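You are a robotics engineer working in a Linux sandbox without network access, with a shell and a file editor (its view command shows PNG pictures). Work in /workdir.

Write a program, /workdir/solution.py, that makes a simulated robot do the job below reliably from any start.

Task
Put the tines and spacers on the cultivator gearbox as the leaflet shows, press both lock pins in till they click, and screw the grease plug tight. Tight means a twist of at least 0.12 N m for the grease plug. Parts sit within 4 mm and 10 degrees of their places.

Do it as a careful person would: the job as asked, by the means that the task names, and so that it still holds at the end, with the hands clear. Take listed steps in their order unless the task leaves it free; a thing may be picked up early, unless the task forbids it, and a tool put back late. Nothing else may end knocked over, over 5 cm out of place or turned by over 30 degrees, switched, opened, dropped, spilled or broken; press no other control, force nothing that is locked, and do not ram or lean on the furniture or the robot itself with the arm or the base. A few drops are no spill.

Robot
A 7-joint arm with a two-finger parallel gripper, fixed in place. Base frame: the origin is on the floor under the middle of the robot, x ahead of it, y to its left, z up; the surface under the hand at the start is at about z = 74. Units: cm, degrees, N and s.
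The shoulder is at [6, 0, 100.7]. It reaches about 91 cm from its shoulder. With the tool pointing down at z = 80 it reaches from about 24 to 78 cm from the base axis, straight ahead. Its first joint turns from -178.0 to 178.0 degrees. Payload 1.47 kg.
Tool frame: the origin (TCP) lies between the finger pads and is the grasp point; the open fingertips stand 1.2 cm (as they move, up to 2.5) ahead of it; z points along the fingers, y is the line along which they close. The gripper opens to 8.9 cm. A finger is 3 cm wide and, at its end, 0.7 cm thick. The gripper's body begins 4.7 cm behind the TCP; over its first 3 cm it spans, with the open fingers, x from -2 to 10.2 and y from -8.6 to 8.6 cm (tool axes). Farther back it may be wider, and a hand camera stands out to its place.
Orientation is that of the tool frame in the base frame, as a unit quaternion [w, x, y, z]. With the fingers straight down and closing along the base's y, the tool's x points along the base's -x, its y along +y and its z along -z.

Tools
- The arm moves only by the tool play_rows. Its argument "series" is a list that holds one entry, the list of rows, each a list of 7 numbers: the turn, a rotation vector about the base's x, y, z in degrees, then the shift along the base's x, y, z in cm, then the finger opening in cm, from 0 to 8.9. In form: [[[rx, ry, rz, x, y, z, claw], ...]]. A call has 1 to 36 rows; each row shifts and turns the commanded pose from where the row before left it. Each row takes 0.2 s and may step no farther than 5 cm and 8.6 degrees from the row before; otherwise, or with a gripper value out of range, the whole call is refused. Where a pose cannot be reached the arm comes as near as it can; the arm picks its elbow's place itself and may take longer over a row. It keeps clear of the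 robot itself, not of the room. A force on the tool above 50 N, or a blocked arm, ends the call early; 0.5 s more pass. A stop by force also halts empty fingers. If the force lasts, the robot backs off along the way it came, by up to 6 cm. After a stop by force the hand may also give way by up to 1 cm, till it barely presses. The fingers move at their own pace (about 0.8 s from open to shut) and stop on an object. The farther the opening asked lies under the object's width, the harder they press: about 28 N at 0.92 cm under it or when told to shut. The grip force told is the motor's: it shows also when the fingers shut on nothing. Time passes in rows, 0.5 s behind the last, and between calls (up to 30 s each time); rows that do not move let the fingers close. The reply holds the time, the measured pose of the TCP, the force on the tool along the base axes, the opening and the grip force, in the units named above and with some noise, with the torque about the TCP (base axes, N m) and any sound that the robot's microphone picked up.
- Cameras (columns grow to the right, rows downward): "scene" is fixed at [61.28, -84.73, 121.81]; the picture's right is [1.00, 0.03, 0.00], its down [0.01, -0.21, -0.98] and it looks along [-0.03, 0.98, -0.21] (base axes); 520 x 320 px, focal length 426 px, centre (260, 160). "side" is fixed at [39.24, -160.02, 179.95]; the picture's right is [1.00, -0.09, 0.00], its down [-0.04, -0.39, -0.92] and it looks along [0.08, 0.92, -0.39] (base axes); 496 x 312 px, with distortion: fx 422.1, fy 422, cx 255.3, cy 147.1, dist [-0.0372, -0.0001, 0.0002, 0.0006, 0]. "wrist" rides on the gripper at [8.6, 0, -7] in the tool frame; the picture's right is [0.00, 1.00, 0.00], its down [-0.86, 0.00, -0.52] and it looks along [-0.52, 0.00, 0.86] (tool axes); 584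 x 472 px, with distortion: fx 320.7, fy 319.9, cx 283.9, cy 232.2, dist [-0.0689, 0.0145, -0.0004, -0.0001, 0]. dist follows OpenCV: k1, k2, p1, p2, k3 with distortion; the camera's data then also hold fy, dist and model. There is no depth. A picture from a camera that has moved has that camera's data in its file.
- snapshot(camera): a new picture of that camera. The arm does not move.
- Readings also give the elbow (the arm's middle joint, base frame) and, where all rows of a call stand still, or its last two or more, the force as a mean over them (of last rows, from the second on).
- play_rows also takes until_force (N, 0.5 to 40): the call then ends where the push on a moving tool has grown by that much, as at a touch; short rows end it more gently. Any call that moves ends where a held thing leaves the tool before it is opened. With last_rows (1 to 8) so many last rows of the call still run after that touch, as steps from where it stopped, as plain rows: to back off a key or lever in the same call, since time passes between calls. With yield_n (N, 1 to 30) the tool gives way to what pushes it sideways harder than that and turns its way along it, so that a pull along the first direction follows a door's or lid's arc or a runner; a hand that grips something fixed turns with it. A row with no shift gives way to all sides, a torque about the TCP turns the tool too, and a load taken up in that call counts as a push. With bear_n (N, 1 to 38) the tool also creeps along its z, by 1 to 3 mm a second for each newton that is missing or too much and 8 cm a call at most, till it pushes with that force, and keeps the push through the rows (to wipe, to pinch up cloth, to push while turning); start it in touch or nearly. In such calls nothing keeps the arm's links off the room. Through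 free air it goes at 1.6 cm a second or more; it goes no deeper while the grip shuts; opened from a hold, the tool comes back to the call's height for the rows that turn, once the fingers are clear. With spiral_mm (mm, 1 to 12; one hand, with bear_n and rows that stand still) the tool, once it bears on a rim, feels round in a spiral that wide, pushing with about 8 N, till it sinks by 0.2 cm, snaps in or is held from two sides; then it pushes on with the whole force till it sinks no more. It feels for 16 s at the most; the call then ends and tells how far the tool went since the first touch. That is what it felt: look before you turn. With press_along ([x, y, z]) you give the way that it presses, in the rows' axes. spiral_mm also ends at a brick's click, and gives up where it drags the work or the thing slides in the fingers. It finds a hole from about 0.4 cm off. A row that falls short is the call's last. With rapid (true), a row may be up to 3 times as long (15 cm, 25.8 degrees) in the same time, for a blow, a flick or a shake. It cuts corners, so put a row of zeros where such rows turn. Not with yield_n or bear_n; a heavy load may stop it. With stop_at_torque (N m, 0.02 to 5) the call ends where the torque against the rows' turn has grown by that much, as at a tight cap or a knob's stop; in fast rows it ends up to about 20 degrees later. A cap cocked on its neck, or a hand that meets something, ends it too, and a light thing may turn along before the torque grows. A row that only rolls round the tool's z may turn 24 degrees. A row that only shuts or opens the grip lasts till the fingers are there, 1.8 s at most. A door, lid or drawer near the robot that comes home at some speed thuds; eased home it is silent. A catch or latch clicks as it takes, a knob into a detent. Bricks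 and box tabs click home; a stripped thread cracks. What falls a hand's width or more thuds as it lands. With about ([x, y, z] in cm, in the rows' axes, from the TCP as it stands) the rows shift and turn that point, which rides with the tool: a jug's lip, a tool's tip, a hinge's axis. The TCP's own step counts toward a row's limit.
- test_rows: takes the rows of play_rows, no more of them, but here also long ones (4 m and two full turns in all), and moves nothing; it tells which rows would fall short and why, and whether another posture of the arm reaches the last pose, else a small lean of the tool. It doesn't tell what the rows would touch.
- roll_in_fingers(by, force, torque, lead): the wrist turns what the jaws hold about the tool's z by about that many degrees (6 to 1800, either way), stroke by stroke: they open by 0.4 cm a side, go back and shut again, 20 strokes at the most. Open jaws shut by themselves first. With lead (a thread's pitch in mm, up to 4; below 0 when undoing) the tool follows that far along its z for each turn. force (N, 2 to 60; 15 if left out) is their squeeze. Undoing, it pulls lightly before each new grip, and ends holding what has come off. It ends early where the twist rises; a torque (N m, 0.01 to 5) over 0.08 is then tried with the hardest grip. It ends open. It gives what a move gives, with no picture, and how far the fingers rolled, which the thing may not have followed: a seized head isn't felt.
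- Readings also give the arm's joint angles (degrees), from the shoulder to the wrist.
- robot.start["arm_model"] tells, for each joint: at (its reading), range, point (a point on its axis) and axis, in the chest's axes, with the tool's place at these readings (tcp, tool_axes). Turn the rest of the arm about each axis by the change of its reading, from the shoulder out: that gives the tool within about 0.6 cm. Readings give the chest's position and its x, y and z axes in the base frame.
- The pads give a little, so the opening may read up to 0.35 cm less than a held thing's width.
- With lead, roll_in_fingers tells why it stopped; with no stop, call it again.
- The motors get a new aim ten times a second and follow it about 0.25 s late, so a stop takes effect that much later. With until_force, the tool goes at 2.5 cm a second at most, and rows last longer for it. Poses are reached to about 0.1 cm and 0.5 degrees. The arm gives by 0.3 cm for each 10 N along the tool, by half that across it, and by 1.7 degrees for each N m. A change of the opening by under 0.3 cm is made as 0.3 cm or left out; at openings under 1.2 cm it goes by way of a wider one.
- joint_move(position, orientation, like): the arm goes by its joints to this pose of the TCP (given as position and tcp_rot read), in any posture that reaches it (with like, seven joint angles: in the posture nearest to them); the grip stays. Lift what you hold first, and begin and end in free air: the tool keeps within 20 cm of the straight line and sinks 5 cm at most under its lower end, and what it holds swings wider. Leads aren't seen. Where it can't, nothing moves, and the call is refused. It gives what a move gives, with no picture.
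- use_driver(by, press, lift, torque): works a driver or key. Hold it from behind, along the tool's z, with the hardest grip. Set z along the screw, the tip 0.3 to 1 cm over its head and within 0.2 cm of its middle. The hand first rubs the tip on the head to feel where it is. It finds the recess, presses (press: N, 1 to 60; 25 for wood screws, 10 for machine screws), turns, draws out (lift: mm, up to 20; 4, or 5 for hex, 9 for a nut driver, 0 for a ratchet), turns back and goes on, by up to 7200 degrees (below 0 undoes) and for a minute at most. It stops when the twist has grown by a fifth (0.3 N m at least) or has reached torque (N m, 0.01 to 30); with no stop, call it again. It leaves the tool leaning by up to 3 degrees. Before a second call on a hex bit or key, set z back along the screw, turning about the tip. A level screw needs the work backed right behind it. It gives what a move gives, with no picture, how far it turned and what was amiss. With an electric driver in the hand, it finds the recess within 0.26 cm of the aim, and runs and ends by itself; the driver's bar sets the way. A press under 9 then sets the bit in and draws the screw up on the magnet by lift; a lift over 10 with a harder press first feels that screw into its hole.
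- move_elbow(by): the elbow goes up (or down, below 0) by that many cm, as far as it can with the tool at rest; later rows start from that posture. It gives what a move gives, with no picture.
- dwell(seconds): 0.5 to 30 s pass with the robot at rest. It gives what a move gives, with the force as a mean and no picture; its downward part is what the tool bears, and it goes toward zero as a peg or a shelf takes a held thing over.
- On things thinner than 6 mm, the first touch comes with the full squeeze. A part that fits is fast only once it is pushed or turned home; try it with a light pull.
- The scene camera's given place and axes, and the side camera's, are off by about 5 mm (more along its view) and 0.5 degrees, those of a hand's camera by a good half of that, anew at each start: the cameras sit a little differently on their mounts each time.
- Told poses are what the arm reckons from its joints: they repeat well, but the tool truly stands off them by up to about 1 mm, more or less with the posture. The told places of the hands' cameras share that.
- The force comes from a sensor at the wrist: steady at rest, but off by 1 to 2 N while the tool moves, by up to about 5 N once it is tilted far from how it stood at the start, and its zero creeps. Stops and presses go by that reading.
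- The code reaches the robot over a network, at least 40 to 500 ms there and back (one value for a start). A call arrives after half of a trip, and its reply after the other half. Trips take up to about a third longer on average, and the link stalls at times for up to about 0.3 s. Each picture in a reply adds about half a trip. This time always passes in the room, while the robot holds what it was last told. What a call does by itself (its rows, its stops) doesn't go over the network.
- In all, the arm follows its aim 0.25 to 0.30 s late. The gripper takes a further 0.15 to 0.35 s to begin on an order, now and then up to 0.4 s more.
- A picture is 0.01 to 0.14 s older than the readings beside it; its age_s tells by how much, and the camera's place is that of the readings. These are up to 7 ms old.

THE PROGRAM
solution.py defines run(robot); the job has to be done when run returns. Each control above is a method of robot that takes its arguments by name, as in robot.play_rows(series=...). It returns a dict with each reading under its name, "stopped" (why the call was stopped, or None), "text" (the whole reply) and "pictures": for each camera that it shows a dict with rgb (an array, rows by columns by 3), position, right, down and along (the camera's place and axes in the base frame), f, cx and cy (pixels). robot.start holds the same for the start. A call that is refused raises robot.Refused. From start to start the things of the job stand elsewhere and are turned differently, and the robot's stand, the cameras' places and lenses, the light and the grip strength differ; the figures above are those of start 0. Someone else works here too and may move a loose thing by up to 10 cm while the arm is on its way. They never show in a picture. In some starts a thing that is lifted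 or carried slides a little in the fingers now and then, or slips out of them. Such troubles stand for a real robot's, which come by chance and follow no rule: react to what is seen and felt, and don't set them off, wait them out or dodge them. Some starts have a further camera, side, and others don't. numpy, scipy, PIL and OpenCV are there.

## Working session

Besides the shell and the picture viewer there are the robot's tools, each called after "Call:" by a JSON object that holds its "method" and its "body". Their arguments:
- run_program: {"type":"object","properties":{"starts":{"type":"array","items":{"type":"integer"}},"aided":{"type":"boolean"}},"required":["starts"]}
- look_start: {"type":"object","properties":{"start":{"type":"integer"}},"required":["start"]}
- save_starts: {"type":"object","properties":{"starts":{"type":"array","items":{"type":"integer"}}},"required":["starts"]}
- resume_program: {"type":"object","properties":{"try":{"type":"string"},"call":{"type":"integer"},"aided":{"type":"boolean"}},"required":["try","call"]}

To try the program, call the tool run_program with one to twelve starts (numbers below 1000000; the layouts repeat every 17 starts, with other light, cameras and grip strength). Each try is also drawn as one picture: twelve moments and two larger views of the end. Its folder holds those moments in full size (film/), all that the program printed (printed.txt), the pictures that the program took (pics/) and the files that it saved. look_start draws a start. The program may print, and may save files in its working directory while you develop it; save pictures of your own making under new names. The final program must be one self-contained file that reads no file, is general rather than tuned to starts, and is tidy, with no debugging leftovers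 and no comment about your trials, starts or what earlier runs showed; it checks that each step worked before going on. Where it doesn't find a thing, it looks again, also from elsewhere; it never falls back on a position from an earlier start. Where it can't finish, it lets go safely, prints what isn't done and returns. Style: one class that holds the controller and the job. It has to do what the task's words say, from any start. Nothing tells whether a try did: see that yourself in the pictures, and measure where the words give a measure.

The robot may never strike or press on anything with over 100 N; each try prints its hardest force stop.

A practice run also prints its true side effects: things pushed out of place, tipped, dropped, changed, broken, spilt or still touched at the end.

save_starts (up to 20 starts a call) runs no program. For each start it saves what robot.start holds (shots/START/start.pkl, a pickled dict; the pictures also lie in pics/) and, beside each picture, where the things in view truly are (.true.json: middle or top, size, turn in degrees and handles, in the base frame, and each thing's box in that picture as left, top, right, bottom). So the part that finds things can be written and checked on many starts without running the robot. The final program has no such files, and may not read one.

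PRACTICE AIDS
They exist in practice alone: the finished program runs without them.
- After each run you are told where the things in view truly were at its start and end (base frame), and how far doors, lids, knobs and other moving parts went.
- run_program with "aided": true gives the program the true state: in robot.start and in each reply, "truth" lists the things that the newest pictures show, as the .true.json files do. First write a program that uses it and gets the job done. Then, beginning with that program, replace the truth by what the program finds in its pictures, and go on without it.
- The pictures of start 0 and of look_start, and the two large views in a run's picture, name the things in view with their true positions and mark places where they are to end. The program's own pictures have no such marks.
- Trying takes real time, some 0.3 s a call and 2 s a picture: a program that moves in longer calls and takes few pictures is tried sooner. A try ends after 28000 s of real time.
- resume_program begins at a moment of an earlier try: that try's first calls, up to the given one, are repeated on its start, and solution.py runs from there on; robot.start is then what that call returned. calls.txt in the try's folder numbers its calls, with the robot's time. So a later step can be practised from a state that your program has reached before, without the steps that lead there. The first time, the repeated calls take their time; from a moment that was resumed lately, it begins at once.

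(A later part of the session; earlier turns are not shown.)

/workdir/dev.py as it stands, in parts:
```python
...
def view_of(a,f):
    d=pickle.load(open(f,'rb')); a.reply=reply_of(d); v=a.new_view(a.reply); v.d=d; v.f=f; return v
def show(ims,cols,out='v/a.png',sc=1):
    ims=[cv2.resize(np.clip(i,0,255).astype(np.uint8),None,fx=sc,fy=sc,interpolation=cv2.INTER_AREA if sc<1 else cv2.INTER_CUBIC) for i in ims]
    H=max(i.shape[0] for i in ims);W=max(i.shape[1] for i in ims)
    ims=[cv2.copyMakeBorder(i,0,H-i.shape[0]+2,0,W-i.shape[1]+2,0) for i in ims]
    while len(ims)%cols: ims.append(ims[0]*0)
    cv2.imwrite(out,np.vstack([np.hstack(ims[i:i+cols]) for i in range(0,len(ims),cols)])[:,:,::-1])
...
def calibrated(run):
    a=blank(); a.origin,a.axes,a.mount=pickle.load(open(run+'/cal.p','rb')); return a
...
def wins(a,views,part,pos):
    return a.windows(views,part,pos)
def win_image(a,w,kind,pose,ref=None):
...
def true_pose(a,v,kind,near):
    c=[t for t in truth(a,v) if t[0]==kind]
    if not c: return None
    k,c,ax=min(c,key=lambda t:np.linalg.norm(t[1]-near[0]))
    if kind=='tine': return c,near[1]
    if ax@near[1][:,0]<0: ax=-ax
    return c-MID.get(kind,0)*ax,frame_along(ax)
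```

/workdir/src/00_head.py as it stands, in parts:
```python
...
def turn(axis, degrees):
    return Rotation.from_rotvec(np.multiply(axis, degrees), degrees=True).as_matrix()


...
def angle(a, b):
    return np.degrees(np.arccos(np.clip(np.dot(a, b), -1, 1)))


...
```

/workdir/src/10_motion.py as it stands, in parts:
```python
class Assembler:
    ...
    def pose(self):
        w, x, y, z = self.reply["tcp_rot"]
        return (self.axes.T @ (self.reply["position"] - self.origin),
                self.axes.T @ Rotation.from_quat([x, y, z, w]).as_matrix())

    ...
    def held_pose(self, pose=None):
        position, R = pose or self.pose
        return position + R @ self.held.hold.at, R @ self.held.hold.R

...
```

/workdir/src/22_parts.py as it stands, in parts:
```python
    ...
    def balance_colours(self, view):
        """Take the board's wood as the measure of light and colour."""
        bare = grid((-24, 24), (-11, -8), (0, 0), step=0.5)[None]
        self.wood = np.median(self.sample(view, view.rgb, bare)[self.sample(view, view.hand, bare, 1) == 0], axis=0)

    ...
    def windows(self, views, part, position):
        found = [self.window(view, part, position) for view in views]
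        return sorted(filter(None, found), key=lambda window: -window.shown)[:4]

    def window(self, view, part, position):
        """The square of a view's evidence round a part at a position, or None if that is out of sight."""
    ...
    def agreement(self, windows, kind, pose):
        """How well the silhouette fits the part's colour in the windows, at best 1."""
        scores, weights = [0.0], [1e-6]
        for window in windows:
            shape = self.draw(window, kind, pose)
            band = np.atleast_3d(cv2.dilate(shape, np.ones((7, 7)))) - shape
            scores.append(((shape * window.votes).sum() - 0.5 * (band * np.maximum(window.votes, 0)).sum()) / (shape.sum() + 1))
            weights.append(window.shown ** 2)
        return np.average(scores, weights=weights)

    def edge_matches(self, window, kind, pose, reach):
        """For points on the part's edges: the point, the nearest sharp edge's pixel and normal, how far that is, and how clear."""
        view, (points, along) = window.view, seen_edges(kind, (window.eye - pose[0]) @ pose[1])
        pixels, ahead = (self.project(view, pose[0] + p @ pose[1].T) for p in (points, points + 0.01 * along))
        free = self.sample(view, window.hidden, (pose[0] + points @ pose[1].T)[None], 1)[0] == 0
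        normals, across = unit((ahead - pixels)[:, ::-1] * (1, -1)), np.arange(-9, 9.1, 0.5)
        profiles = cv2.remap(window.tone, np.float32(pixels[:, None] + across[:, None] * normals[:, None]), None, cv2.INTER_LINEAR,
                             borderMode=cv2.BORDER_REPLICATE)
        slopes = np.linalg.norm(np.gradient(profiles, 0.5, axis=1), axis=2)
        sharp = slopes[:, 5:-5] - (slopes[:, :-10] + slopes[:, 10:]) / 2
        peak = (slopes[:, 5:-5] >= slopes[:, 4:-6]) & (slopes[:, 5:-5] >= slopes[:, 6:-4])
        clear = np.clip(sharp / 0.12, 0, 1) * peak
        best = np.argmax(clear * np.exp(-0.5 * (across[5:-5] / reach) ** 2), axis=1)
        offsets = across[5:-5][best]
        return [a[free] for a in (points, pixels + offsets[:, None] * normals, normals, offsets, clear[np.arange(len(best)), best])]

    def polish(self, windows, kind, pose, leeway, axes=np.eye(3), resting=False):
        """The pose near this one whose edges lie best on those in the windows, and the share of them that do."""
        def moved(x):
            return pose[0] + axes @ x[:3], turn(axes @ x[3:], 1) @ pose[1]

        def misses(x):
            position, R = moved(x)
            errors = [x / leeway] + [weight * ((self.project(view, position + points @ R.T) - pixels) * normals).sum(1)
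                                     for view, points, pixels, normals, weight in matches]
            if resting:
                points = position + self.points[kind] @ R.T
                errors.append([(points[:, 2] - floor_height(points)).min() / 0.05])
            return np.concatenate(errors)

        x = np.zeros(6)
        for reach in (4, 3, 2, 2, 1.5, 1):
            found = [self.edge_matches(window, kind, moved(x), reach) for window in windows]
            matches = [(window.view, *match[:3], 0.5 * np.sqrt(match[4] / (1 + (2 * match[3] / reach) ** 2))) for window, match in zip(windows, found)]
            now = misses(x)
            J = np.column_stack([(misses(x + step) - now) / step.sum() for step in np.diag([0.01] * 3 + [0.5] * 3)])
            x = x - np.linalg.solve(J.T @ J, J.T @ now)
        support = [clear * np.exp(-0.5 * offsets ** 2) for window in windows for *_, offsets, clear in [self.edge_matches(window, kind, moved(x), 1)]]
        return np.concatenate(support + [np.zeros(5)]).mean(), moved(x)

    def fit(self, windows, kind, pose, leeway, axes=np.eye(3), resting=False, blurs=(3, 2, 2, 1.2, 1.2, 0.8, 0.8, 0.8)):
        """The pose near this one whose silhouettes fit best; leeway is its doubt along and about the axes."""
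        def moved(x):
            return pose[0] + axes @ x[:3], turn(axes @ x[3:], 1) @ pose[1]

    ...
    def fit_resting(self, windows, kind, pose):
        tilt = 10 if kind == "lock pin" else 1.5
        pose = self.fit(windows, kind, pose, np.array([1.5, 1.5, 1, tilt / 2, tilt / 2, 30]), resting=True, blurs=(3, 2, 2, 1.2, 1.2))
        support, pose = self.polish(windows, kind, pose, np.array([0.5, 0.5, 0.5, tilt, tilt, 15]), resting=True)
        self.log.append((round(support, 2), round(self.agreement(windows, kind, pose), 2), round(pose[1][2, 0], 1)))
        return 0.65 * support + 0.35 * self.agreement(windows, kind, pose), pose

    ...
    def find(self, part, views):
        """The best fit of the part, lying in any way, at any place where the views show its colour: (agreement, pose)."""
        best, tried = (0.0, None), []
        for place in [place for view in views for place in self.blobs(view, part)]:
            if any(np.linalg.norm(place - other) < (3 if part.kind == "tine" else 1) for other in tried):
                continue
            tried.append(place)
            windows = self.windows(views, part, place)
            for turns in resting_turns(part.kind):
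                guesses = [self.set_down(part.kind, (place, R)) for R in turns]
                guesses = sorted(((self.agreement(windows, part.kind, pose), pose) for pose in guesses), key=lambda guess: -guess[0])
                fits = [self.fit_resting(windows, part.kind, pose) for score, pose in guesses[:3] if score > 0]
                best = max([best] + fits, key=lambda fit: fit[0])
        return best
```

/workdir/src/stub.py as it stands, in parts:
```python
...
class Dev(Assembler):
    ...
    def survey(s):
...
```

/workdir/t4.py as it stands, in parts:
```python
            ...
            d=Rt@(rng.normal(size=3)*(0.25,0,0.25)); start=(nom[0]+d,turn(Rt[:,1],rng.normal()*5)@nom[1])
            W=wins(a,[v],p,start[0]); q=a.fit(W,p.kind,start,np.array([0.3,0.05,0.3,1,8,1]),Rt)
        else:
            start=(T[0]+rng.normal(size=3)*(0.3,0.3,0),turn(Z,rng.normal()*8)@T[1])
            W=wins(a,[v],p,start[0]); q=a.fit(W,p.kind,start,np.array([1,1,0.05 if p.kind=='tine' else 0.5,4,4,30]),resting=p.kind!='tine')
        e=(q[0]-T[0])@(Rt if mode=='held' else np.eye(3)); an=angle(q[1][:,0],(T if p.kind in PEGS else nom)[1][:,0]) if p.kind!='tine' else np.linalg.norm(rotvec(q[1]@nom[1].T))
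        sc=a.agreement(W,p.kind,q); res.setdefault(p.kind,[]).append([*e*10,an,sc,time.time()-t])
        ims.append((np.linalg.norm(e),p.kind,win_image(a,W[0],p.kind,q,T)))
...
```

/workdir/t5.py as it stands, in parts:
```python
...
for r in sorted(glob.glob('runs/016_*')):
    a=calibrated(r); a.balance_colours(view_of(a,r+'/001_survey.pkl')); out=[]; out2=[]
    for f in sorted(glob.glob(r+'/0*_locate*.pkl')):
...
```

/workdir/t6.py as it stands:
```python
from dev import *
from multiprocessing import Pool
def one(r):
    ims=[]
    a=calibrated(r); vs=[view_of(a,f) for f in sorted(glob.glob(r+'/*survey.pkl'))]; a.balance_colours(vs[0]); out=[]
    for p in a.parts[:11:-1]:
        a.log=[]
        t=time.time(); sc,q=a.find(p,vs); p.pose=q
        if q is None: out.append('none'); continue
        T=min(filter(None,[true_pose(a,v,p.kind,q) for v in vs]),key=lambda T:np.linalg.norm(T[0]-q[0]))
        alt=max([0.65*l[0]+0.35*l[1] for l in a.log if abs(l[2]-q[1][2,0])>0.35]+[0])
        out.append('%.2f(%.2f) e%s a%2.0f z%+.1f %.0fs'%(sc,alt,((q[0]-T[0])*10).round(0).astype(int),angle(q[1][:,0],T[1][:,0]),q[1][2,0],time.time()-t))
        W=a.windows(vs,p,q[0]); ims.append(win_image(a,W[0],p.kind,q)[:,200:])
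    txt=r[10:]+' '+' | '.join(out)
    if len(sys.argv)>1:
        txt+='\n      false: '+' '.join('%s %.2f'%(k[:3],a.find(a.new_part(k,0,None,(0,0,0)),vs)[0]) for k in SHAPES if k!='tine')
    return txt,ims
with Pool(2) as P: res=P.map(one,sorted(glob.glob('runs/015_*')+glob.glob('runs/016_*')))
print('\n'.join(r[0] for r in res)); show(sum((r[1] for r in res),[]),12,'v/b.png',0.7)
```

```bash
cd /workdir && cat > t8.py <<'E'
from dev import *
ims=[]
for r in ('runs/015_start25','runs/016_start8','runs/015_start22','runs/015_start32','runs/016_start2'):
    a=calibrated(r); vs=[view_of(a,f) for f in sorted(glob.glob(r+'/*survey.pkl'))]; a.balance_colours(vs[0])
    for p in a.parts[:11:-1]:
        a.log=[]; sc,q=a.find(p,vs); p.pose=q
        T=min(filter(None,[true_pose(a,v,p.kind,q) for v in vs]),key=lambda T:np.linalg.norm(T[0]-q[0]))
        if np.linalg.norm(T[0]-q[0])>1 or angle(q[1][:,0],T[1][:,0])>12:
            print(r,q[0],q[1][:,0],T[0],T[1][:,0],a.log)
            W=a.windows(vs,p,q[0]); l=[win_image(a,w,p.kind,q,T) for w in W]; ims+=l+[l[0]*0]*(4-len(l))
show(ims,4,'v/b.png')
E
python3 t8.py | sed 's/np.float..//g' | cut -c1-400
```

```text
runs/015_start25 [-11.44 -19.43  -0.03] [0.82 0.56 0.09] [-11.5  -19.44   0.19] [ 0.79  0.58 -0.19] [((0.59), (0.52), (0.1)), ((0.51), (0.35), (-0.1)), ((0.37), (0.16), (0.0)), ((0.19), (0.23), (1.0)), ((0.62), (0.53), (0.1)), ((0.41), (0.21), (-0.1)), ((0.6), (0.54), (0.1)), ((0.23), (0.43), (1.0))]
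runs/016_start8 [-11.44 -19.44  -0.08] [0.81 0.58 0.11] [-11.51 -19.45   0.19] [ 0.79  0.58 -0.19] [((0.67), (0.59), (0.1)), ((0.58), (0.37), (-0.1)), ((0.51), (0.24), (0.1)), ((0.19), (0.24), (1.0)), ((0.7), (0.57), (0.1)), ((0.48), (0.21), (-0.0)), ((0.68), (0.59), (0.1)), ((0.3), (0.38), (1.0))]
runs/015_start22 [ -0.76 -22.02  -0.29] [ 0.97 -0.22 -0.07] [ -2.77 -21.51  -0.29] [ 0.96 -0.29 -0.  ] [((0.54), (0.44), (-0.1)), ((0.53), (0.43), (-0.0)), ((0.28), (0.25), (0.2)), ((0.28), (0.5), (1.0))]
runs/015_start32 [ -2.4  -17.73   0.69] [ 0.97 -0.23  0.06] [ -4.59 -17.06   0.58] [ 0.96 -0.29 -0.  ] [((0.39), (0.15), (0.1)), ((0.18), (0.19), (1.0)), ((0.61), (0.3), (0.1)), ((0.59), (0.3), (0.1)), ((0.39), (0.13), (-0.0)), ((0.32), (0.44), (1.0))]
runs/015_start32 [ -6.14 -15.88   0.74] [-0.24 -0.96  0.11] [ -5.79 -13.71   0.58] [-0.23 -0.97  0.  ] [((0.43), (0.26), (0.1)), ((0.36), (0.26), (0.1)), ((0.44), (0.25), (0.1)), ((0.19), (0.17), (1.0))]
runs/016_start2 [  9.89 -15.66   0.73] [ 0.23  0.97 -0.1 ] [  9.39 -17.85   0.6 ] [ 0.21  0.98 -0.  ] [((0.64), (0.58), (0.0)), ((0.49), (0.27), (0.0)), ((0.64), (0.58), (0.0)), ((0.22), (0.35), (1.0)), ((0.71), (0.55), (0.0)), ((0.76), (0.54), (-0.1)), ((0.71), (0.55), (0.0)), ((0.27), (0.32), (1.0))]
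```

View /workdir/v/b.png

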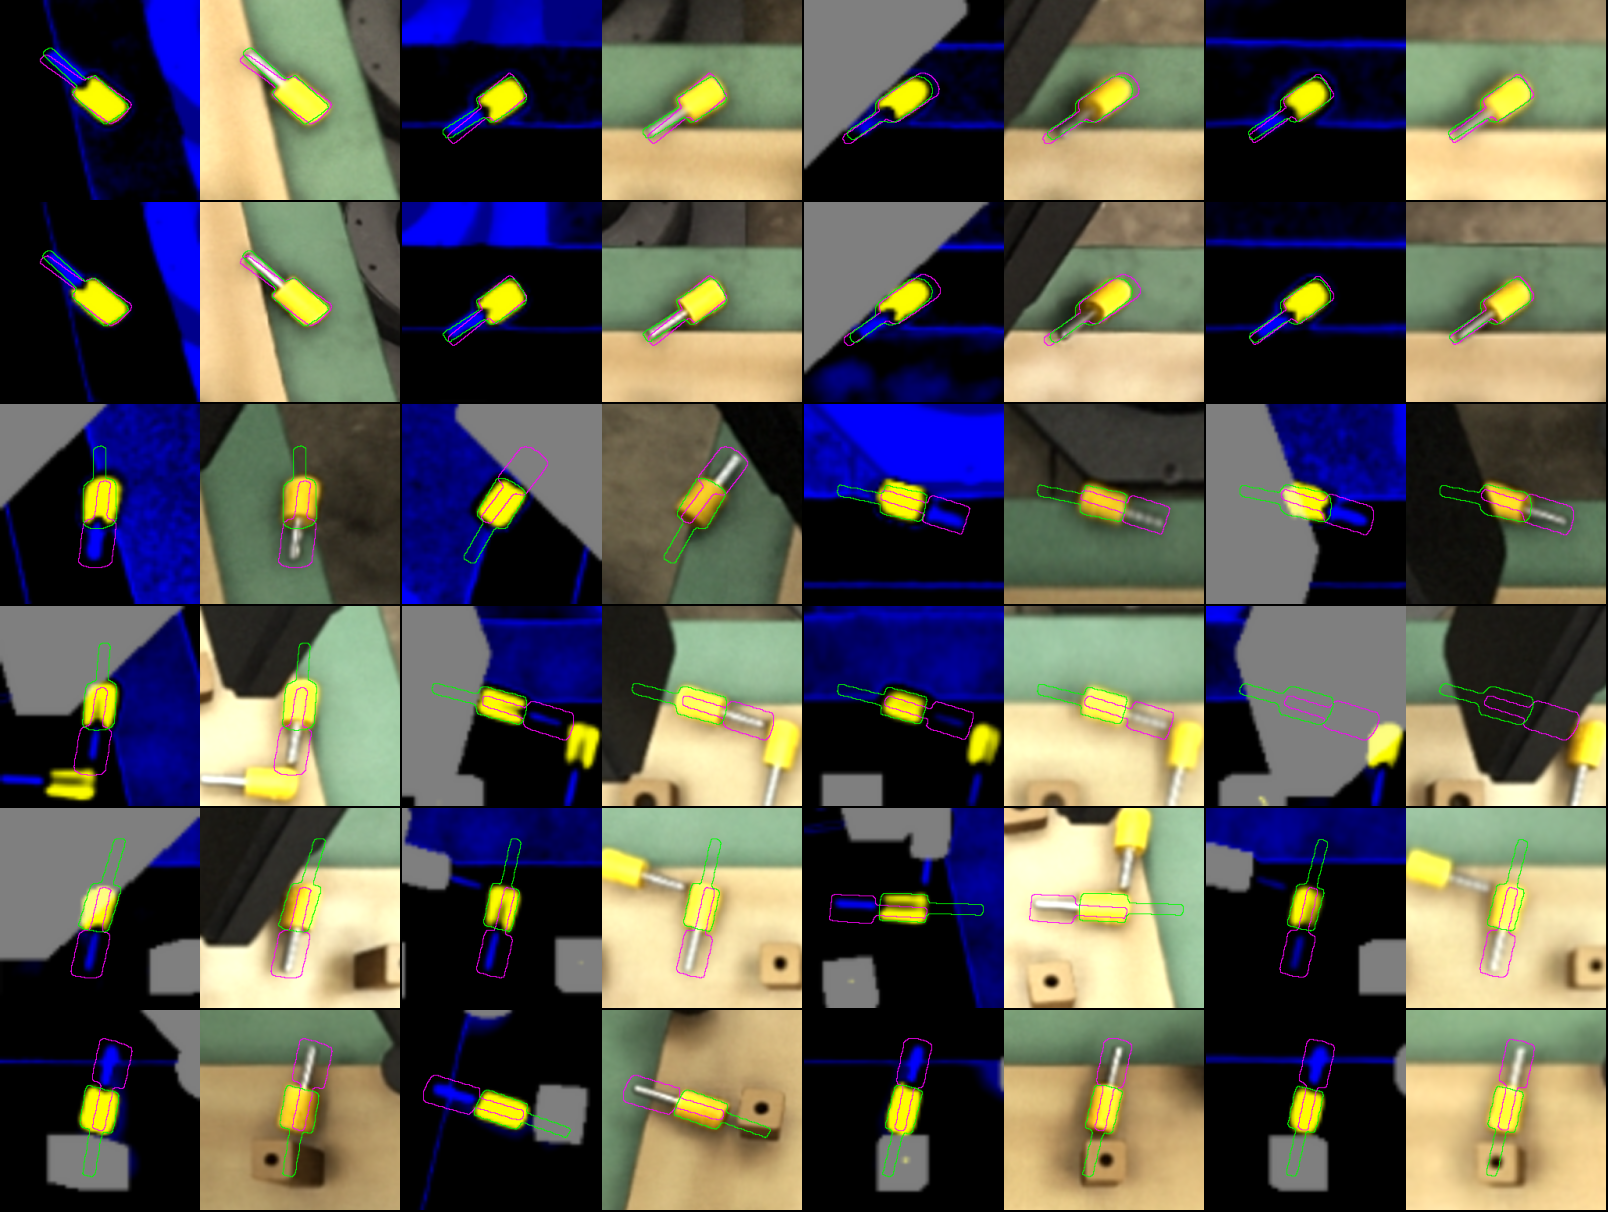

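```bash
cd /workdir && python3 - <<'E'
p=open('src/22_parts.py').read()
p=p.replace('''            scores.append(((shape * window.votes).sum() - 0.5 * (band * np.maximum(window.votes, 0)).sum()) / (shape.sum() + 1))
''','''            filled = (shape * window.votes - 0.5 * band * np.maximum(window.votes, 0)).sum((0, 1))
            scores.append(np.mean(filled / (shape.sum((0, 1)) + 1)))
''')
p=p.replace('''        return [a[free] for a in (points, pixels + offsets[:, None] * normals, normals, offsets, clear[np.arange(len(best)), best])]
''','''        return points, pixels + offsets[:, None] * normals, normals, offsets, clear[np.arange(len(best)), best] * free, free
''')
p=p.replace('''        support = [clear * np.exp(-0.5 * offsets ** 2) for window in windows for *_, offsets, clear in [self.edge_matches(window, kind, moved(x), 1)]]
        return np.concatenate(support + [np.zeros(5)]).mean(), moved(x)
''','''        offsets, clear, free = map(np.concatenate, zip(*[self.edge_matches(window, kind, moved(x), 1)[3:] for window in windows]))
        return np.average(np.where(free, clear * np.exp(-0.5 * offsets ** 2), 0.2), weights=free + 0.3), moved(x)
''')
p=p.replace('''                best = max([best] + fits, key=lambda fit: fit[0])
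''','''                if fits and part.kind in PEGS and len(turns) > 1:
                    position, R = max(fits, key=lambda fit: fit[0])[1]
                    fits.append(self.fit_resting(windows, part.kind, (position, turn(Z, 180) @ R)))
                best = max([best] + fits, key=lambda fit: fit[0])
''')
open('src/22_parts.py','w').write(p)
E
sed -i 's/if abs(l\[2\]-q\[1\]\[2,0\])>0.35/if angle(l[2],q[1][:,0])>25/' t6.py; sed -i 's/round(pose\[1\]\[2, 0\], 1)))/pose[1][:, 0]))/' src/22_parts.py
export OMP_NUM_THREADS=1 OPENBLAS_NUM_THREADS=1; time python3 t6.py 1
```

```text
tart18 0.85(0.65) e[0 1 0] a 0 z-1.0 3s | 0.59(0.36) e[0 1 1] a 3 z-0.0 1s | 0.30(0.29) e[ 15 -14   1] a83 z+0.1 1s
      false: dus 0.39 sho 0.00 lon 0.00 end 0.40 loc 0.00 gre 0.37
tart20 0.82(0.65) e[ 0 -1  0] a 0 z-1.0 6s | 0.57(0.35) e[ 0 -1  0] a 6 z+0.1 1s | none
      false: dus 0.40 sho 0.20 lon 0.29 end 0.41 loc 0.00 gre 0.43
tart21 0.76(0.59) e[1 0 0] a 0 z-1.0 3s | 0.37(0.20) e[2 0 1] a 8 z-0.1 1s | none
      false: dus 0.00 sho 0.19 lon 0.41 end 0.36 loc 0.00 gre 0.32
tart22 0.83(0.65) e[-1  1  0] a 0 z-1.0 2s | 0.62(0.44) e[-2  2  1] a 3 z+0.1 1s | 0.58(0.44) e[0 1 0] a 2 z-0.0 1s
      false: dus 0.38 sho 0.00 lon 0.39 end 0.38 loc 0.00 gre 0.39
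tart23 0.75(0.60) e[0 0 0] a 0 z-1.0 5s | 0.56(0.55) e[0 0 0] a 2 z+0.0 1s | 0.55(0.21) e[1 1 1] a 4 z-0.1 0s
      false: dus 0.39 sho 0.00 lon 0.36 end 0.39 loc 0.00 gre 0.41
tart24 0.85(0.65) e[2 0 0] a 0 z-1.0 4s | 0.59(0.27) e[2 0 0] a 1 z+0.0 1s | none
      false: dus 0.39 sho 0.31 lon 0.43 end 0.41 loc 0.00 gre 0.42
tart25 0.56(0.45) e[0 0 0] a 0 z-1.0 5s | 0.57(0.22) e[ 1  0 -2] a16 z+0.1 1s | none
      false: dus 0.41 sho 0.20 lon 0.43 end 0.35 loc 0.00 gre 0.44
tart28 0.86(0.64) e[ 1 -1  0] a 0 z-1.0 4s | 0.58(0.54) e[ 1 -1  0] a 6 z+0.1 1s | 0.54(0.25) e[ 0 -1  1] a 4 z-0.0 1s
      false: dus 0.40 sho 0.00 lon 0.43 end 0.43 loc 0.00 gre 0.37
tart29 0.70(0.63) e[-1  0  0] a 0 z-0.0 3s | none | none
      false: dus 0.23 sho 0.26 lon 0.28 end 0.38 loc 0.00 gre 0.41
tart30 0.66(0.56) e[1 1 0] a 0 z-1.0 5s | 0.65(0.62) e[0 1 0] a 1 z-0.0 1s | 0.62(0.25) e[0 1 2] a 5 z+0.1 0s
      false: dus 0.38 sho 0.00 lon 0.50 end 0.38 loc 0.00 gre 0.41
tart32 0.81(0.66) e[1 0 0] a 0 z-1.0 1s | 0.44(0.44) e[0 0 1] a 3 z+0.1 1s | 0.39(0.26) e[2 0 1] a 5 z+0.1 1s
      false: dus 0.37 sho 0.00 lon 0.27 end 0.36 loc 0.00 gre 0.17
tart33 0.85(0.67) e[0 1 0] a 0 z-1.0 3s | 0.60(0.29) e[0 0 1] a 3 z-0.0 1s | none
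      false: dus 0.25 sho 0.27 lon 0.53 end 0.42 loc 0.00 gre 0.47
tart10 0.87(0.66) e[1 1 0] a 0 z-1.0 3s | 0.63(0.31) e[0 0 1] a 4 z+0.0 1s | none
      false: dus 0.29 sho 0.28 lon 0.36 end 0.43 loc 0.00 gre 0.36
tart11 0.85(0.62) e[-1 -1  0] a 0 z-1.0 3s | 0.63(0.59) e[-1 -1  1] a 6 z+0.1 1s | 0.59(0.26) e[-2 -1  1] a 3 z+0.0 1s
      false: dus 0.42 sho 0.00 lon 0.40 end 0.44 loc 0.00 gre 0.37
tart15 0.76(0.63) e[ 1 -2  0] a 0 z-1.0 3s | 0.51(0.41) e[-1 -1  1] a 2 z+0.0 1s | 0.20(0.00) e[ -5 -25   0] a75 z-0.0 0s
      false: dus 0.39 sho 0.00 lon 0.30 end 0.34 loc 0.00 gre 0.34
tart2 0.83(0.67) e[1 1 0] a 0 z-1.0 9s | 0.63(0.60) e[1 1 1] a 2 z-0.0 1s | 0.60(0.31) e[2 2 1] a 3 z+0.0 0s
      false: dus 0.42 sho 0.00 lon 0.00 end 0.41 loc 0.00 gre 0.45
tart3 0.81(0.62) e[-1 -1  0] a 0 z-1.0 7s | 0.56(0.34) e[-1 -2  0] a 6 z+0.1 1s | none
      false: dus 0.21 sho 0.20 lon 0.25 end 0.39 loc 0.00 gre 0.41
tart5 0.77(0.61) e[ 0 -1  0] a 0 z-1.0 3s | 0.54(0.34) e[ 0 -2  0] a 3 z-0.0 1s | 0.51(0.25) e[-1  0  1] a 4 z+0.1 0s
      false: dus 0.37 sho 0.00 lon 0.28 end 0.35 loc 0.00 gre 0.35
tart6 0.80(0.62) e[1 1 0] a 0 z-1.0 3s | 0.53(0.44) e[1 1 1] a 5 z-0.1 1s | 0.44(0.31) e[1 0 1] a 2 z+0.0 0s
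      false: dus 0.34 sho 0.00 lon 0.32 end 0.40 loc 0.00 gre 0.42
tart8 0.69(0.55) e[1 0 0] a 0 z-1.0 3s | none | none
      false: dus 0.41 sho 0.29 lon 0.53 end 0.42 loc 0.00 gre 0.42
real	2m22.552s
user	4m24.019s
sys	0m10.756s
```

```bash
cd /workdir && python3 - <<'E'
p=open('src/22_parts.py').read()
p=p.replace('''            scores.append(np.mean(filled / (shape.sum((0, 1)) + 1)))
''','''            scores.append(filled.sum() / (shape.sum() + 1))
''')
open('src/22_parts.py','w').write(p)
E
export OMP_NUM_THREADS=1 OPENBLAS_NUM_THREADS=1; time python3 t6.py
```

```text
tart18 0.85(0.65) e[0 1 0] a 0 z-1.0 3s | 0.64(0.47) e[0 1 1] a 3 z-0.0 1s | 0.63(0.42) e[-1  2  1] a 5 z+0.1 1s
tart20 0.82(0.65) e[ 0 -1  0] a 0 z-1.0 7s | 0.62(0.60) e[ 0 -1  1] a 4 z+0.1 1s | 0.60(0.46) e[ 0 -1  0] a 6 z+0.1 1s
tart21 0.76(0.59) e[1 0 0] a 0 z-1.0 3s | 0.60(0.54) e[0 0 1] a 3 z+0.1 1s | 0.54(0.35) e[2 0 1] a 6 z+0.1 1s
tart22 0.83(0.65) e[-1  1  0] a 0 z-1.0 2s | 0.62(0.50) e[-2  2  1] a 3 z+0.1 1s | 0.61(0.50) e[0 1 0] a 2 z-0.0 1s
tart23 0.75(0.60) e[0 0 0] a 0 z-1.0 5s | 0.58(0.58) e[0 0 0] a 2 z+0.0 1s | 0.58(0.33) e[1 1 1] a 4 z-0.1 1s
tart24 0.85(0.65) e[2 0 0] a 0 z-1.0 6s | 0.67(0.63) e[2 0 0] a 1 z-0.0 1s | 0.63(0.40) e[2 0 0] a 1 z+0.0 1s
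tart25 0.56(0.45) e[0 0 0] a 0 z-1.0 5s | 0.60(0.57) e[ 1  0 -2] a16 z+0.1 1s | 0.57(0.38) e[ 0 -1  1] a 5 z+0.1 1s
tart28 0.86(0.64) e[ 1 -1  0] a 0 z-1.0 4s | 0.60(0.60) e[ 1 -1  0] a 6 z+0.1 1s | 0.60(0.40) e[ 0 -1  1] a 4 z-0.0 1s
tart29 0.70(0.63) e[-1  0  0] a 0 z-0.0 3s | 0.60(0.57) e[0 0 1] a 7 z+0.1 1s | 0.57(0.40) e[0 1 1] a 5 z+0.1 1s
tart30 0.66(0.56) e[1 1 0] a 0 z-1.0 5s | 0.68(0.65) e[0 1 0] a 1 z-0.0 1s | 0.65(0.38) e[0 1 2] a 5 z+0.1 1s
tart32 0.81(0.66) e[1 0 0] a 0 z-1.0 2s | 0.51(0.47) e[0 0 1] a 3 z+0.1 1s | 0.44(0.32) e[1 0 1] a 5 z+0.1 1s
tart33 0.85(0.67) e[0 1 0] a 0 z-1.0 3s | 0.66(0.62) e[1 0 1] a 5 z+0.1 1s | 0.62(0.42) e[0 0 1] a 3 z-0.0 1s
tart10 0.87(0.66) e[1 1 0] a 0 z-1.0 3s | 0.66(0.63) e[0 0 1] a 4 z+0.0 1s | 0.63(0.43) e[1 0 1] a 5 z+0.1 1s
tart11 0.85(0.62) e[-1 -1  0] a 0 z-1.0 3s | 0.66(0.65) e[-1 -1  1] a 6 z+0.1 1s | 0.65(0.41) e[-2 -1  1] a 3 z+0.0 1s
tart15 0.76(0.63) e[ 1 -2  0] a 0 z-1.0 3s | 0.55(0.51) e[-1 -1  1] a 2 z+0.0 1s | 0.51(0.35) e[ 1 -1  1] a 4 z-0.1 1s
tart2 0.83(0.67) e[1 1 0] a 0 z-1.0 8s | 0.67(0.66) e[1 1 1] a 2 z-0.0 1s | 0.63(0.42) e[2 2 1] a 3 z+0.0 1s
tart3 0.81(0.62) e[-1 -1  0] a 0 z-1.0 7s | 0.63(0.59) e[-1 -2  1] a 4 z+0.1 1s | 0.59(0.45) e[-1 -2  0] a 6 z+0.1 1s
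tart5 0.77(0.61) e[ 0 -1  0] a 0 z-1.0 3s | 0.61(0.45) e[-1 -1  0] a 6 z+0.1 1s | 0.55(0.38) e[-1  0  1] a 4 z+0.1 1s
tart6 0.80(0.62) e[1 1 0] a 0 z-1.0 3s | 0.58(0.51) e[1 1 1] a 5 z-0.1 1s | 0.51(0.43) e[1 0 1] a 2 z+0.0 1s
tart8 0.69(0.55) e[1 0 0] a 0 z-1.0 3s | 0.66(0.65) e[ 1  0 -3] a17 z+0.1 1s | 0.65(0.47) e[ 0 -1  1] a 5 z+0.1 1s
real	1m4.566s
user	2m0.310s
sys	0m4.900s
```

```bash
cd /workdir && python3 - <<'E'
t=open('t4.py').read()
t=t.replace("q=a.fit(W,p.kind,start,np.array([0.3,0.05,0.3,1,8,1]),Rt)","q=a.fit(W,p.kind,start,np.array([0.3,0.05,0.3,1,8,1]),Rt); su=0\n            if p.kind!='tine': su,q=a.polish(W,p.kind,q,np.array([0.3,0.03,0.3,1,8,1]),Rt)")
t=t.replace("resting=p.kind!='tine')","resting=p.kind!='tine'); su=0\n            if p.kind!='tine': su,q=a.polish(W,p.kind,q,np.array([0.5,0.5,0.5,2,2,15]),resting=True)")
t=t.replace("an,sc,time","an,0.35*sc+0.65*su,time")
open('t4.py','w').write(t)
E
export OMP_NUM_THREADS=1 OPENBLAS_NUM_THREADS=1; python3 t4.py locate; cp v/a.png v/b.png; python3 t4.py held
```

```text
lock pin      43 mean mm [-0.03 -0.2   0.37] sd [2.85 4.25 0.74] max 22.0 ang med 1.6 max 8.5 score 0.59 min 0.36 0.06s
dust cap      16 mean mm [ 0.94 -0.02  0.07] sd [0.97 0.99 0.24] max 2.6 ang med 0.9 max 13.3 score 0.70 min 0.54 0.06s
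short spacer  16 mean mm [ 0.16 -0.04  0.59] sd [1.14 1.06 0.06] max 2.3 ang med 0.7 max 1.8 score 0.66 min 0.60 0.06s
tine          29 mean mm [ 0.43 -1.03  0.01] sd [1.29 0.87 0.01] max 4.8 ang med 1.7 max 14.3 score 0.16 min 0.06 0.08s
long spacer   14 mean mm [ 0.56 -0.23  0.64] sd [1.46 1.34 0.12] max 3.6 ang med 0.8 max 7.9 score 0.47 min 0.32 0.06s
end collar    13 mean mm [ 0.2  -0.16 -0.05] sd [1.8  0.95 0.11] max 2.9 ang med 1.1 max 1.5 score 0.72 min 0.66 0.07s
grease plug   1 mean mm [ 0.17 -0.94 -0.17] sd [0. 0. 0.] max 1.0 ang med 0.2 max 0.2 score 0.83 min 0.83 0.04s
lock pin      22 mean mm [-0.55 -0.31  0.14] sd [1.93 1.5  1.84] max 8.2 ang med 3.6 max 39.9 score 0.46 min 0.14 0.06s
dust cap      16 mean mm [-2.32  0.2   0.39] sd [1.34 0.47 0.84] max 5.7 ang med 0.8 max 2.3 score 0.59 min 0.51 0.06s
short spacer  16 mean mm [-2.82  0.02  1.03] sd [1.19 0.38 1.04] max 5.7 ang med 0.7 max 1.8 score 0.56 min 0.47 0.06s
tine          28 mean mm [-0.32  0.42  0.31] sd [1.62 0.46 2.41] max 5.7 ang med 3.7 max 6.6 score 0.15 min -0.03 0.08s
long spacer   14 mean mm [-0.99  0.19 -1.33] sd [1.71 0.4  1.19] max 4.4 ang med 3.0 max 18.2 score 0.36 min 0.30 0.06s
end collar    12 mean mm [-0.8   0.03 -1.42] sd [1.3  0.24 1.59] max 4.4 ang med 2.6 max 8.3 score 0.35 min 0.25 0.08s
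grease plug   1 mean mm [-0.34 -0.31 -2.02] sd [0. 0. 0.] max 2.1 ang med 2.6 max 2.6 score 0.54 min 0.54 0.04s
```

View /workdir/v/a.png

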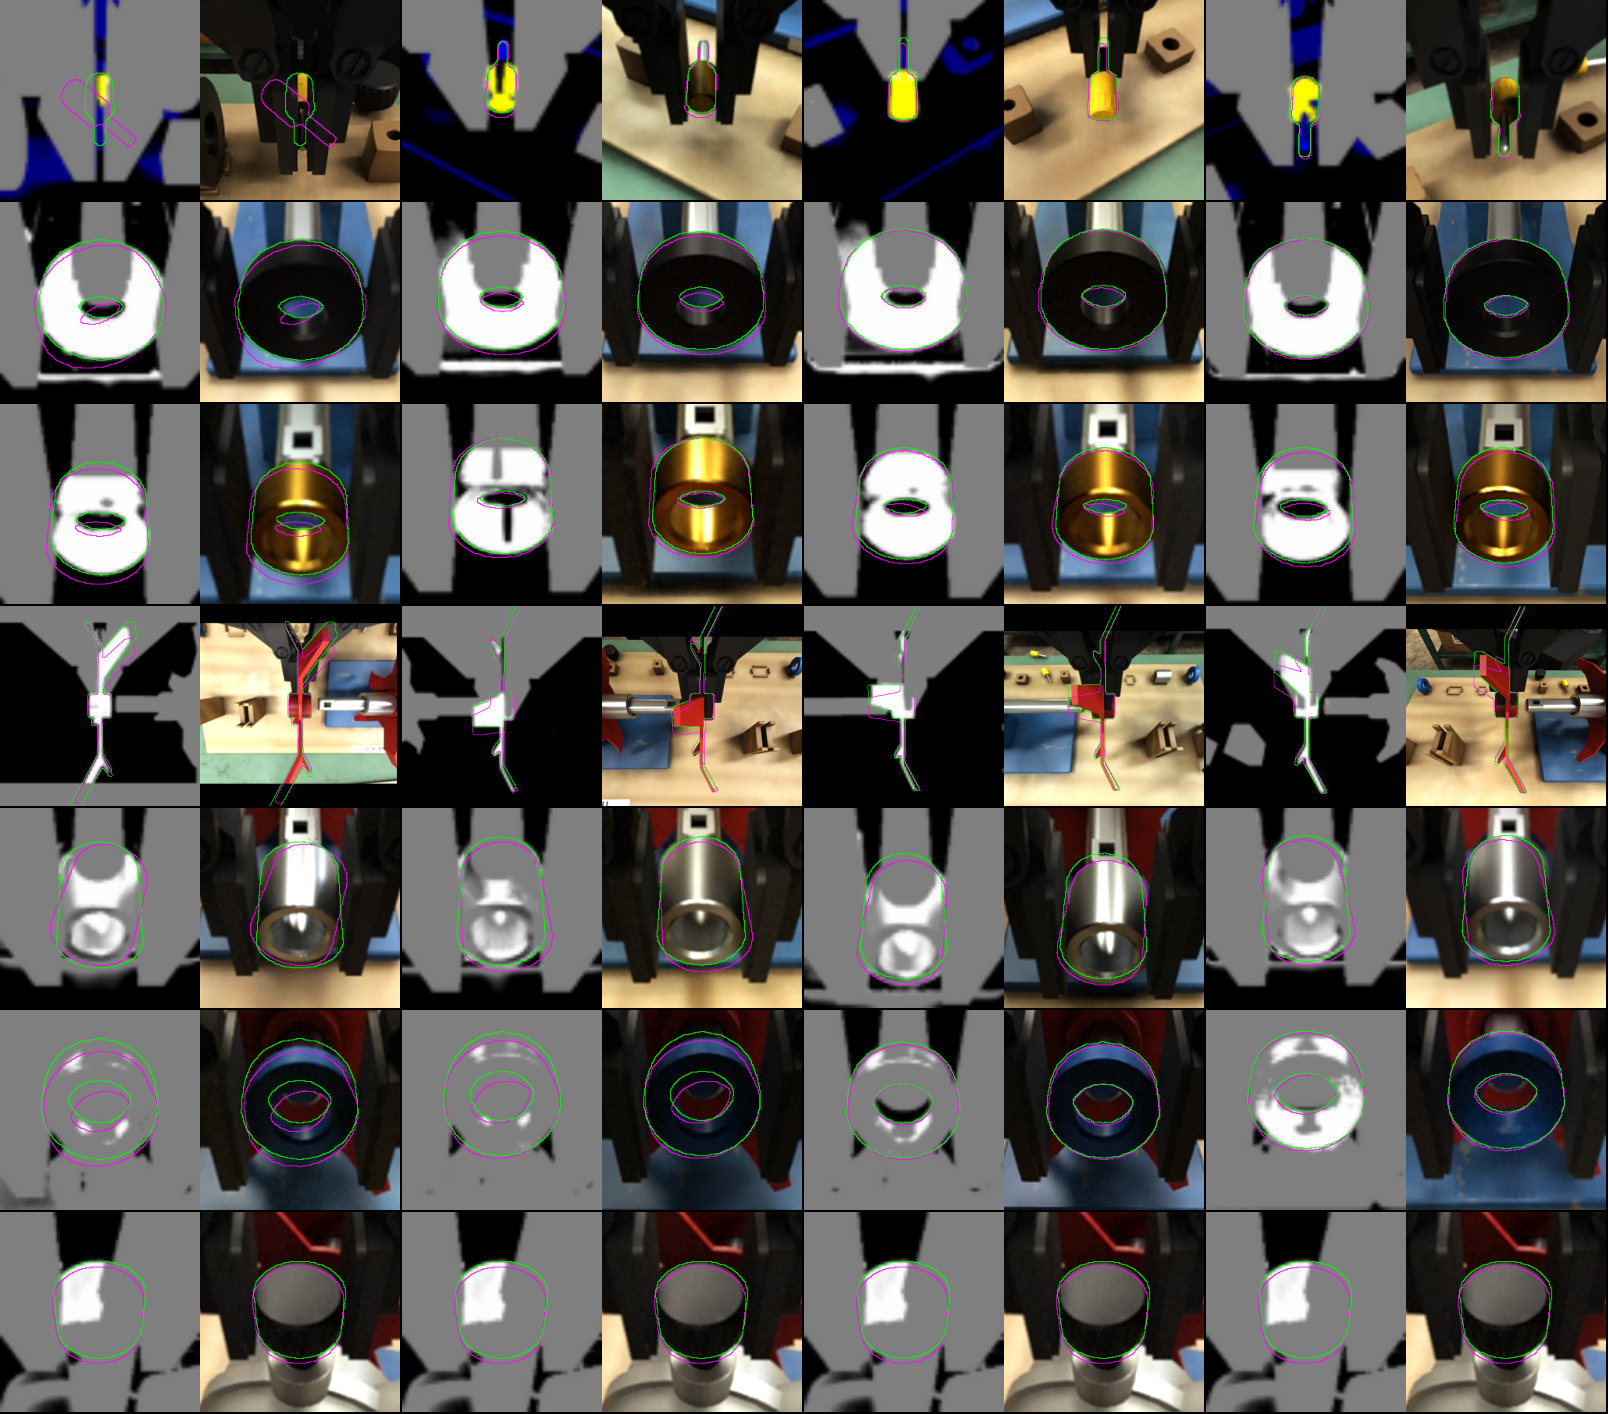

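```bash
cd /workdir && cat > t9.py <<'E'
from dev import *
for r in sorted(glob.glob('runs/016_*')):
    a=calibrated(r); a.balance_colours(view_of(a,r+'/001_survey.pkl')); print(r,'mount',a.mount)
    for f in sorted(glob.glob(r+'/0*_held*.pkl')):
        if 'cap' not in f and 'short' not in f: continue
        out=''
        for g in (glob.glob(f[:f.rindex('/')+1]+'%03d*pkl'%(int(f.split('/')[-1][:3])-1))[0],f):
            v=view_of(a,g); a.parts=v.d['parts']; a.held=p=v.d['held']; nom=a.held_pose(); Rt=a.pose[1]
            T=true_pose(a,v,p.kind,nom)
            W=wins(a,[v],p,nom[0]); q=a.fit(W,p.kind,nom,np.array([0.3,0.05,0.3,1,8,1]),Rt); su,q=a.polish(W,p.kind,q,np.array([0.3,0.03,0.3,1,8,1]),Rt)
            out+=' | T %s fit %s'%(((T[0]-nom[0])@Rt*10).round(1),((q[0]-nom[0])@Rt*10).round(1))
        print('  ',p.name[:9],out)
E
python3 t9.py
```

```text
runs/016_start10 mount [-0.39 -0.3   0.29 -0.21  0.2   0.11]
   right dus  | T [ 0.4 -0.5 -0.1] fit [-1.4 -0.4  0.8] | T [ 1.2 -0.   0. ] fit [-0.6 -0.2  0.4]
   left dust  | T [ 0.   0.2 -0.1] fit [-0.6  0.6 -0.9] | T [ 0.1 -0.7  0.2] fit [-0.8  0.4 -0.4]
   right sho  | T [-0.5 -0.  -0.8] fit [-2.7 -0.4  0.6] | T [ 0.4 -0.4 -0.9] fit [-2.3 -0.4  0.9]
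   left shor  | T [-0.3  0.2  0.1] fit [-1.6  0.9  0.3] | T [-0.5 -0.1  0.1] fit [-2.4  0.7  0.4]
runs/016_start11 mount [ 0.22 -0.12  0.33 -0.03  0.1  -0.1 ]
   right dus  | T [-0.4 -0.1  0.2] fit [-2.8  0.2  0.7] | T [0.5 0.9 0.7] fit [-2.2  0.4  0.3]
   left dust  | T [ 0.7  0.2 -0.7] fit [-1.   0.1 -0.2] | T [-0.1 -0.5 -0.3] fit [-0.7 -0.1 -0.4]
   right sho  | T [0.5 0.1 0.7] fit [-3.2  0.2  1.2] | T [0.6 0.4 0.6] fit [-2.7  0.2  1.1]
   left shor  | T [0.4 0.4 0.3] fit [-1.4  0.1  0.5] | T [ 0.4  0.  -0.4] fit [-1.9 -0.1  1.2]
runs/016_start15 mount [ 0.04  0.25  0.45  0.24 -0.16  0.14]
   right dus  | T [ 0.6 -0.6 -0.1] fit [-2.6  0.5  2.1] | T [0.9 0.  0.3] fit [-1.5  0.6  1. ]
   left dust  | T [ 0.4  0.5 -0.3] fit [-4.6 -0.3  1. ] | T [ 0.5 -0.4 -0.7] fit [-3.5 -0.4 -0.2]
   right sho  | T [ 0.4 -1.4 -0.8] fit [-3.3 -0.   1.7] | T [ 0.3  0.1 -0.4] fit [-3.2  0.4  0.6]
   left shor  | T [ 0.1 -0.6  0.5] fit [-4.8 -0.6  2.2] | T [ 0.4 -0.4 -0.1] fit [-4.4 -0.3  1.6]
runs/016_start2 mount [ 0.18 -0.32 -0.07 -0.04  0.22 -0.17]
   right dus  | T [ 0.7 -0.6 -0. ] fit [-1.  -0.4  1.2] | T [ 0.6 -0.  -0.2] fit [-0.8 -0.3  0.2]
   left dust  | T [-0.5 -0.1  0. ] fit [-3.3  0.4  0.4] | T [ 0.2 -0.4  0.3] fit [-3.   0.1  0.7]
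   right sho  | T [ 0.  -0.5 -0.7] fit [-2.4 -0.6  1.5] | T [ 0.5  0.1 -0.4] fit [-2.2 -0.3  1.5]
   left shor  | T [0.7 0.1 1.1] fit [-3.4  0.6  2.6] | T [ 0.2 -0.1  0.9] fit [-3.6  0.3  2.3]
runs/016_start3 mount [-0.05  0.29 -0.25  0.16 -0.3  -0.06]
   right dus  | T [ 0.1 -0.6 -0.3] fit [-3.3  0.2  0.7] | T [ 0.5 -0.  -0.5] fit [-3.1  0.2  0.3]
   left dust  | T [ 0.1 -0.2 -0.1] fit [-2.7 -0.4  1.7] | T [-0.3 -0.3 -0. ] fit [-2.1 -0.5  1.3]
   right sho  | T [ 0.2  0.1 -0.3] fit [-3.9  0.3  1.6] | T [-0.5  0.1 -1.1] fit [-3.9  0.1  0.8]
   left shor  | T [ 0.5 -0.2 -0.2] fit [-2.5 -0.5  2.6] | T [ 0.6 -0.1  0.2] fit [-2.7 -0.4  1.9]
runs/016_start5 mount [-0.44  0.03  0.16 -0.04  0.13  0.15]
   right dus  | T [-0.8  0.3  1.1] fit [-4. -0.  1.] | T [-1.2  0.   0.7] fit [-3.8  0.   0.8]
   left dust  | T [-0.2  0.9 -0.3] fit [-3.7 -0.2  0.5] | T [ 0.6 -0.3 -0. ] fit [-3.1 -0.3  0.2]
   right sho  | T [-0.1  0.1 -1.4] fit [-3.7 -0.5 -0.2] | T [-0.4 -0.1 -1. ] fit [-3.6 -0.2 -0.3]
   left shor  | T [-0.9  0.6  1.2] fit [-4.8 -0.   1.7] | T [-0.5  0.4  0.6] fit [-4.8 -0.1  1.5]
runs/016_start6 mount [ 0.04 -0.09 -0.05 -0.5  -0.23  0.06]
   right dus  | T [ 1.2 -0.1  0.2] fit [-1.4 -0.1  1.5] | T [ 1.3  0.3 -0.2] fit [-0.9 -0.1  0.8]
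   left dust  | T [ 0.4 -0.3 -0.1] fit [-1.5  0.5  0.1] | T [ 1.1 -0.3  0.2] fit [-2.2  0.5  0.9]
   right sho  | T [0.8 0.1 0.3] fit [-1.4 -0.6  1.8] | T [ 0.8  0.2 -0.3] fit [-2.  -0.4  1.5]
   left shor  | T [-0.2 -0.4 -1.1] fit [-3.5  0.6  0.4] | T [-0.2 -0.4 -0.1] fit [-3.9  0.4  0.5]
runs/016_start8 mount [ 0.04 -0.11  0.8  -0.23 -0.48 -0.2 ]
   right dus  | T [-0.7 -0.  -0.3] fit [-2.2  0.1 -0.5] | T [-1.3 -0.2 -1.3] fit [-1.6  0.4 -0.7]
   left dust  | T [ 1.  -0.5 -1.2] fit [-1.5  0.2 -0.5] | T [ 0.9 -0.4 -0.6] fit [-1.2  0.2 -0.9]
   right sho  | T [-0.4 -1.  -0.8] fit [-2.1 -0.1  0.7] | T [-0.7 -0.2 -1.1] fit [-1.5  0.1 -0.2]
   left shor  | T [0.6 0.4 0.6] fit [-2.9  0.4  1.7] | T [-0.2 -0.1  0.3] fit [-3.3  0.1  1.6]
```

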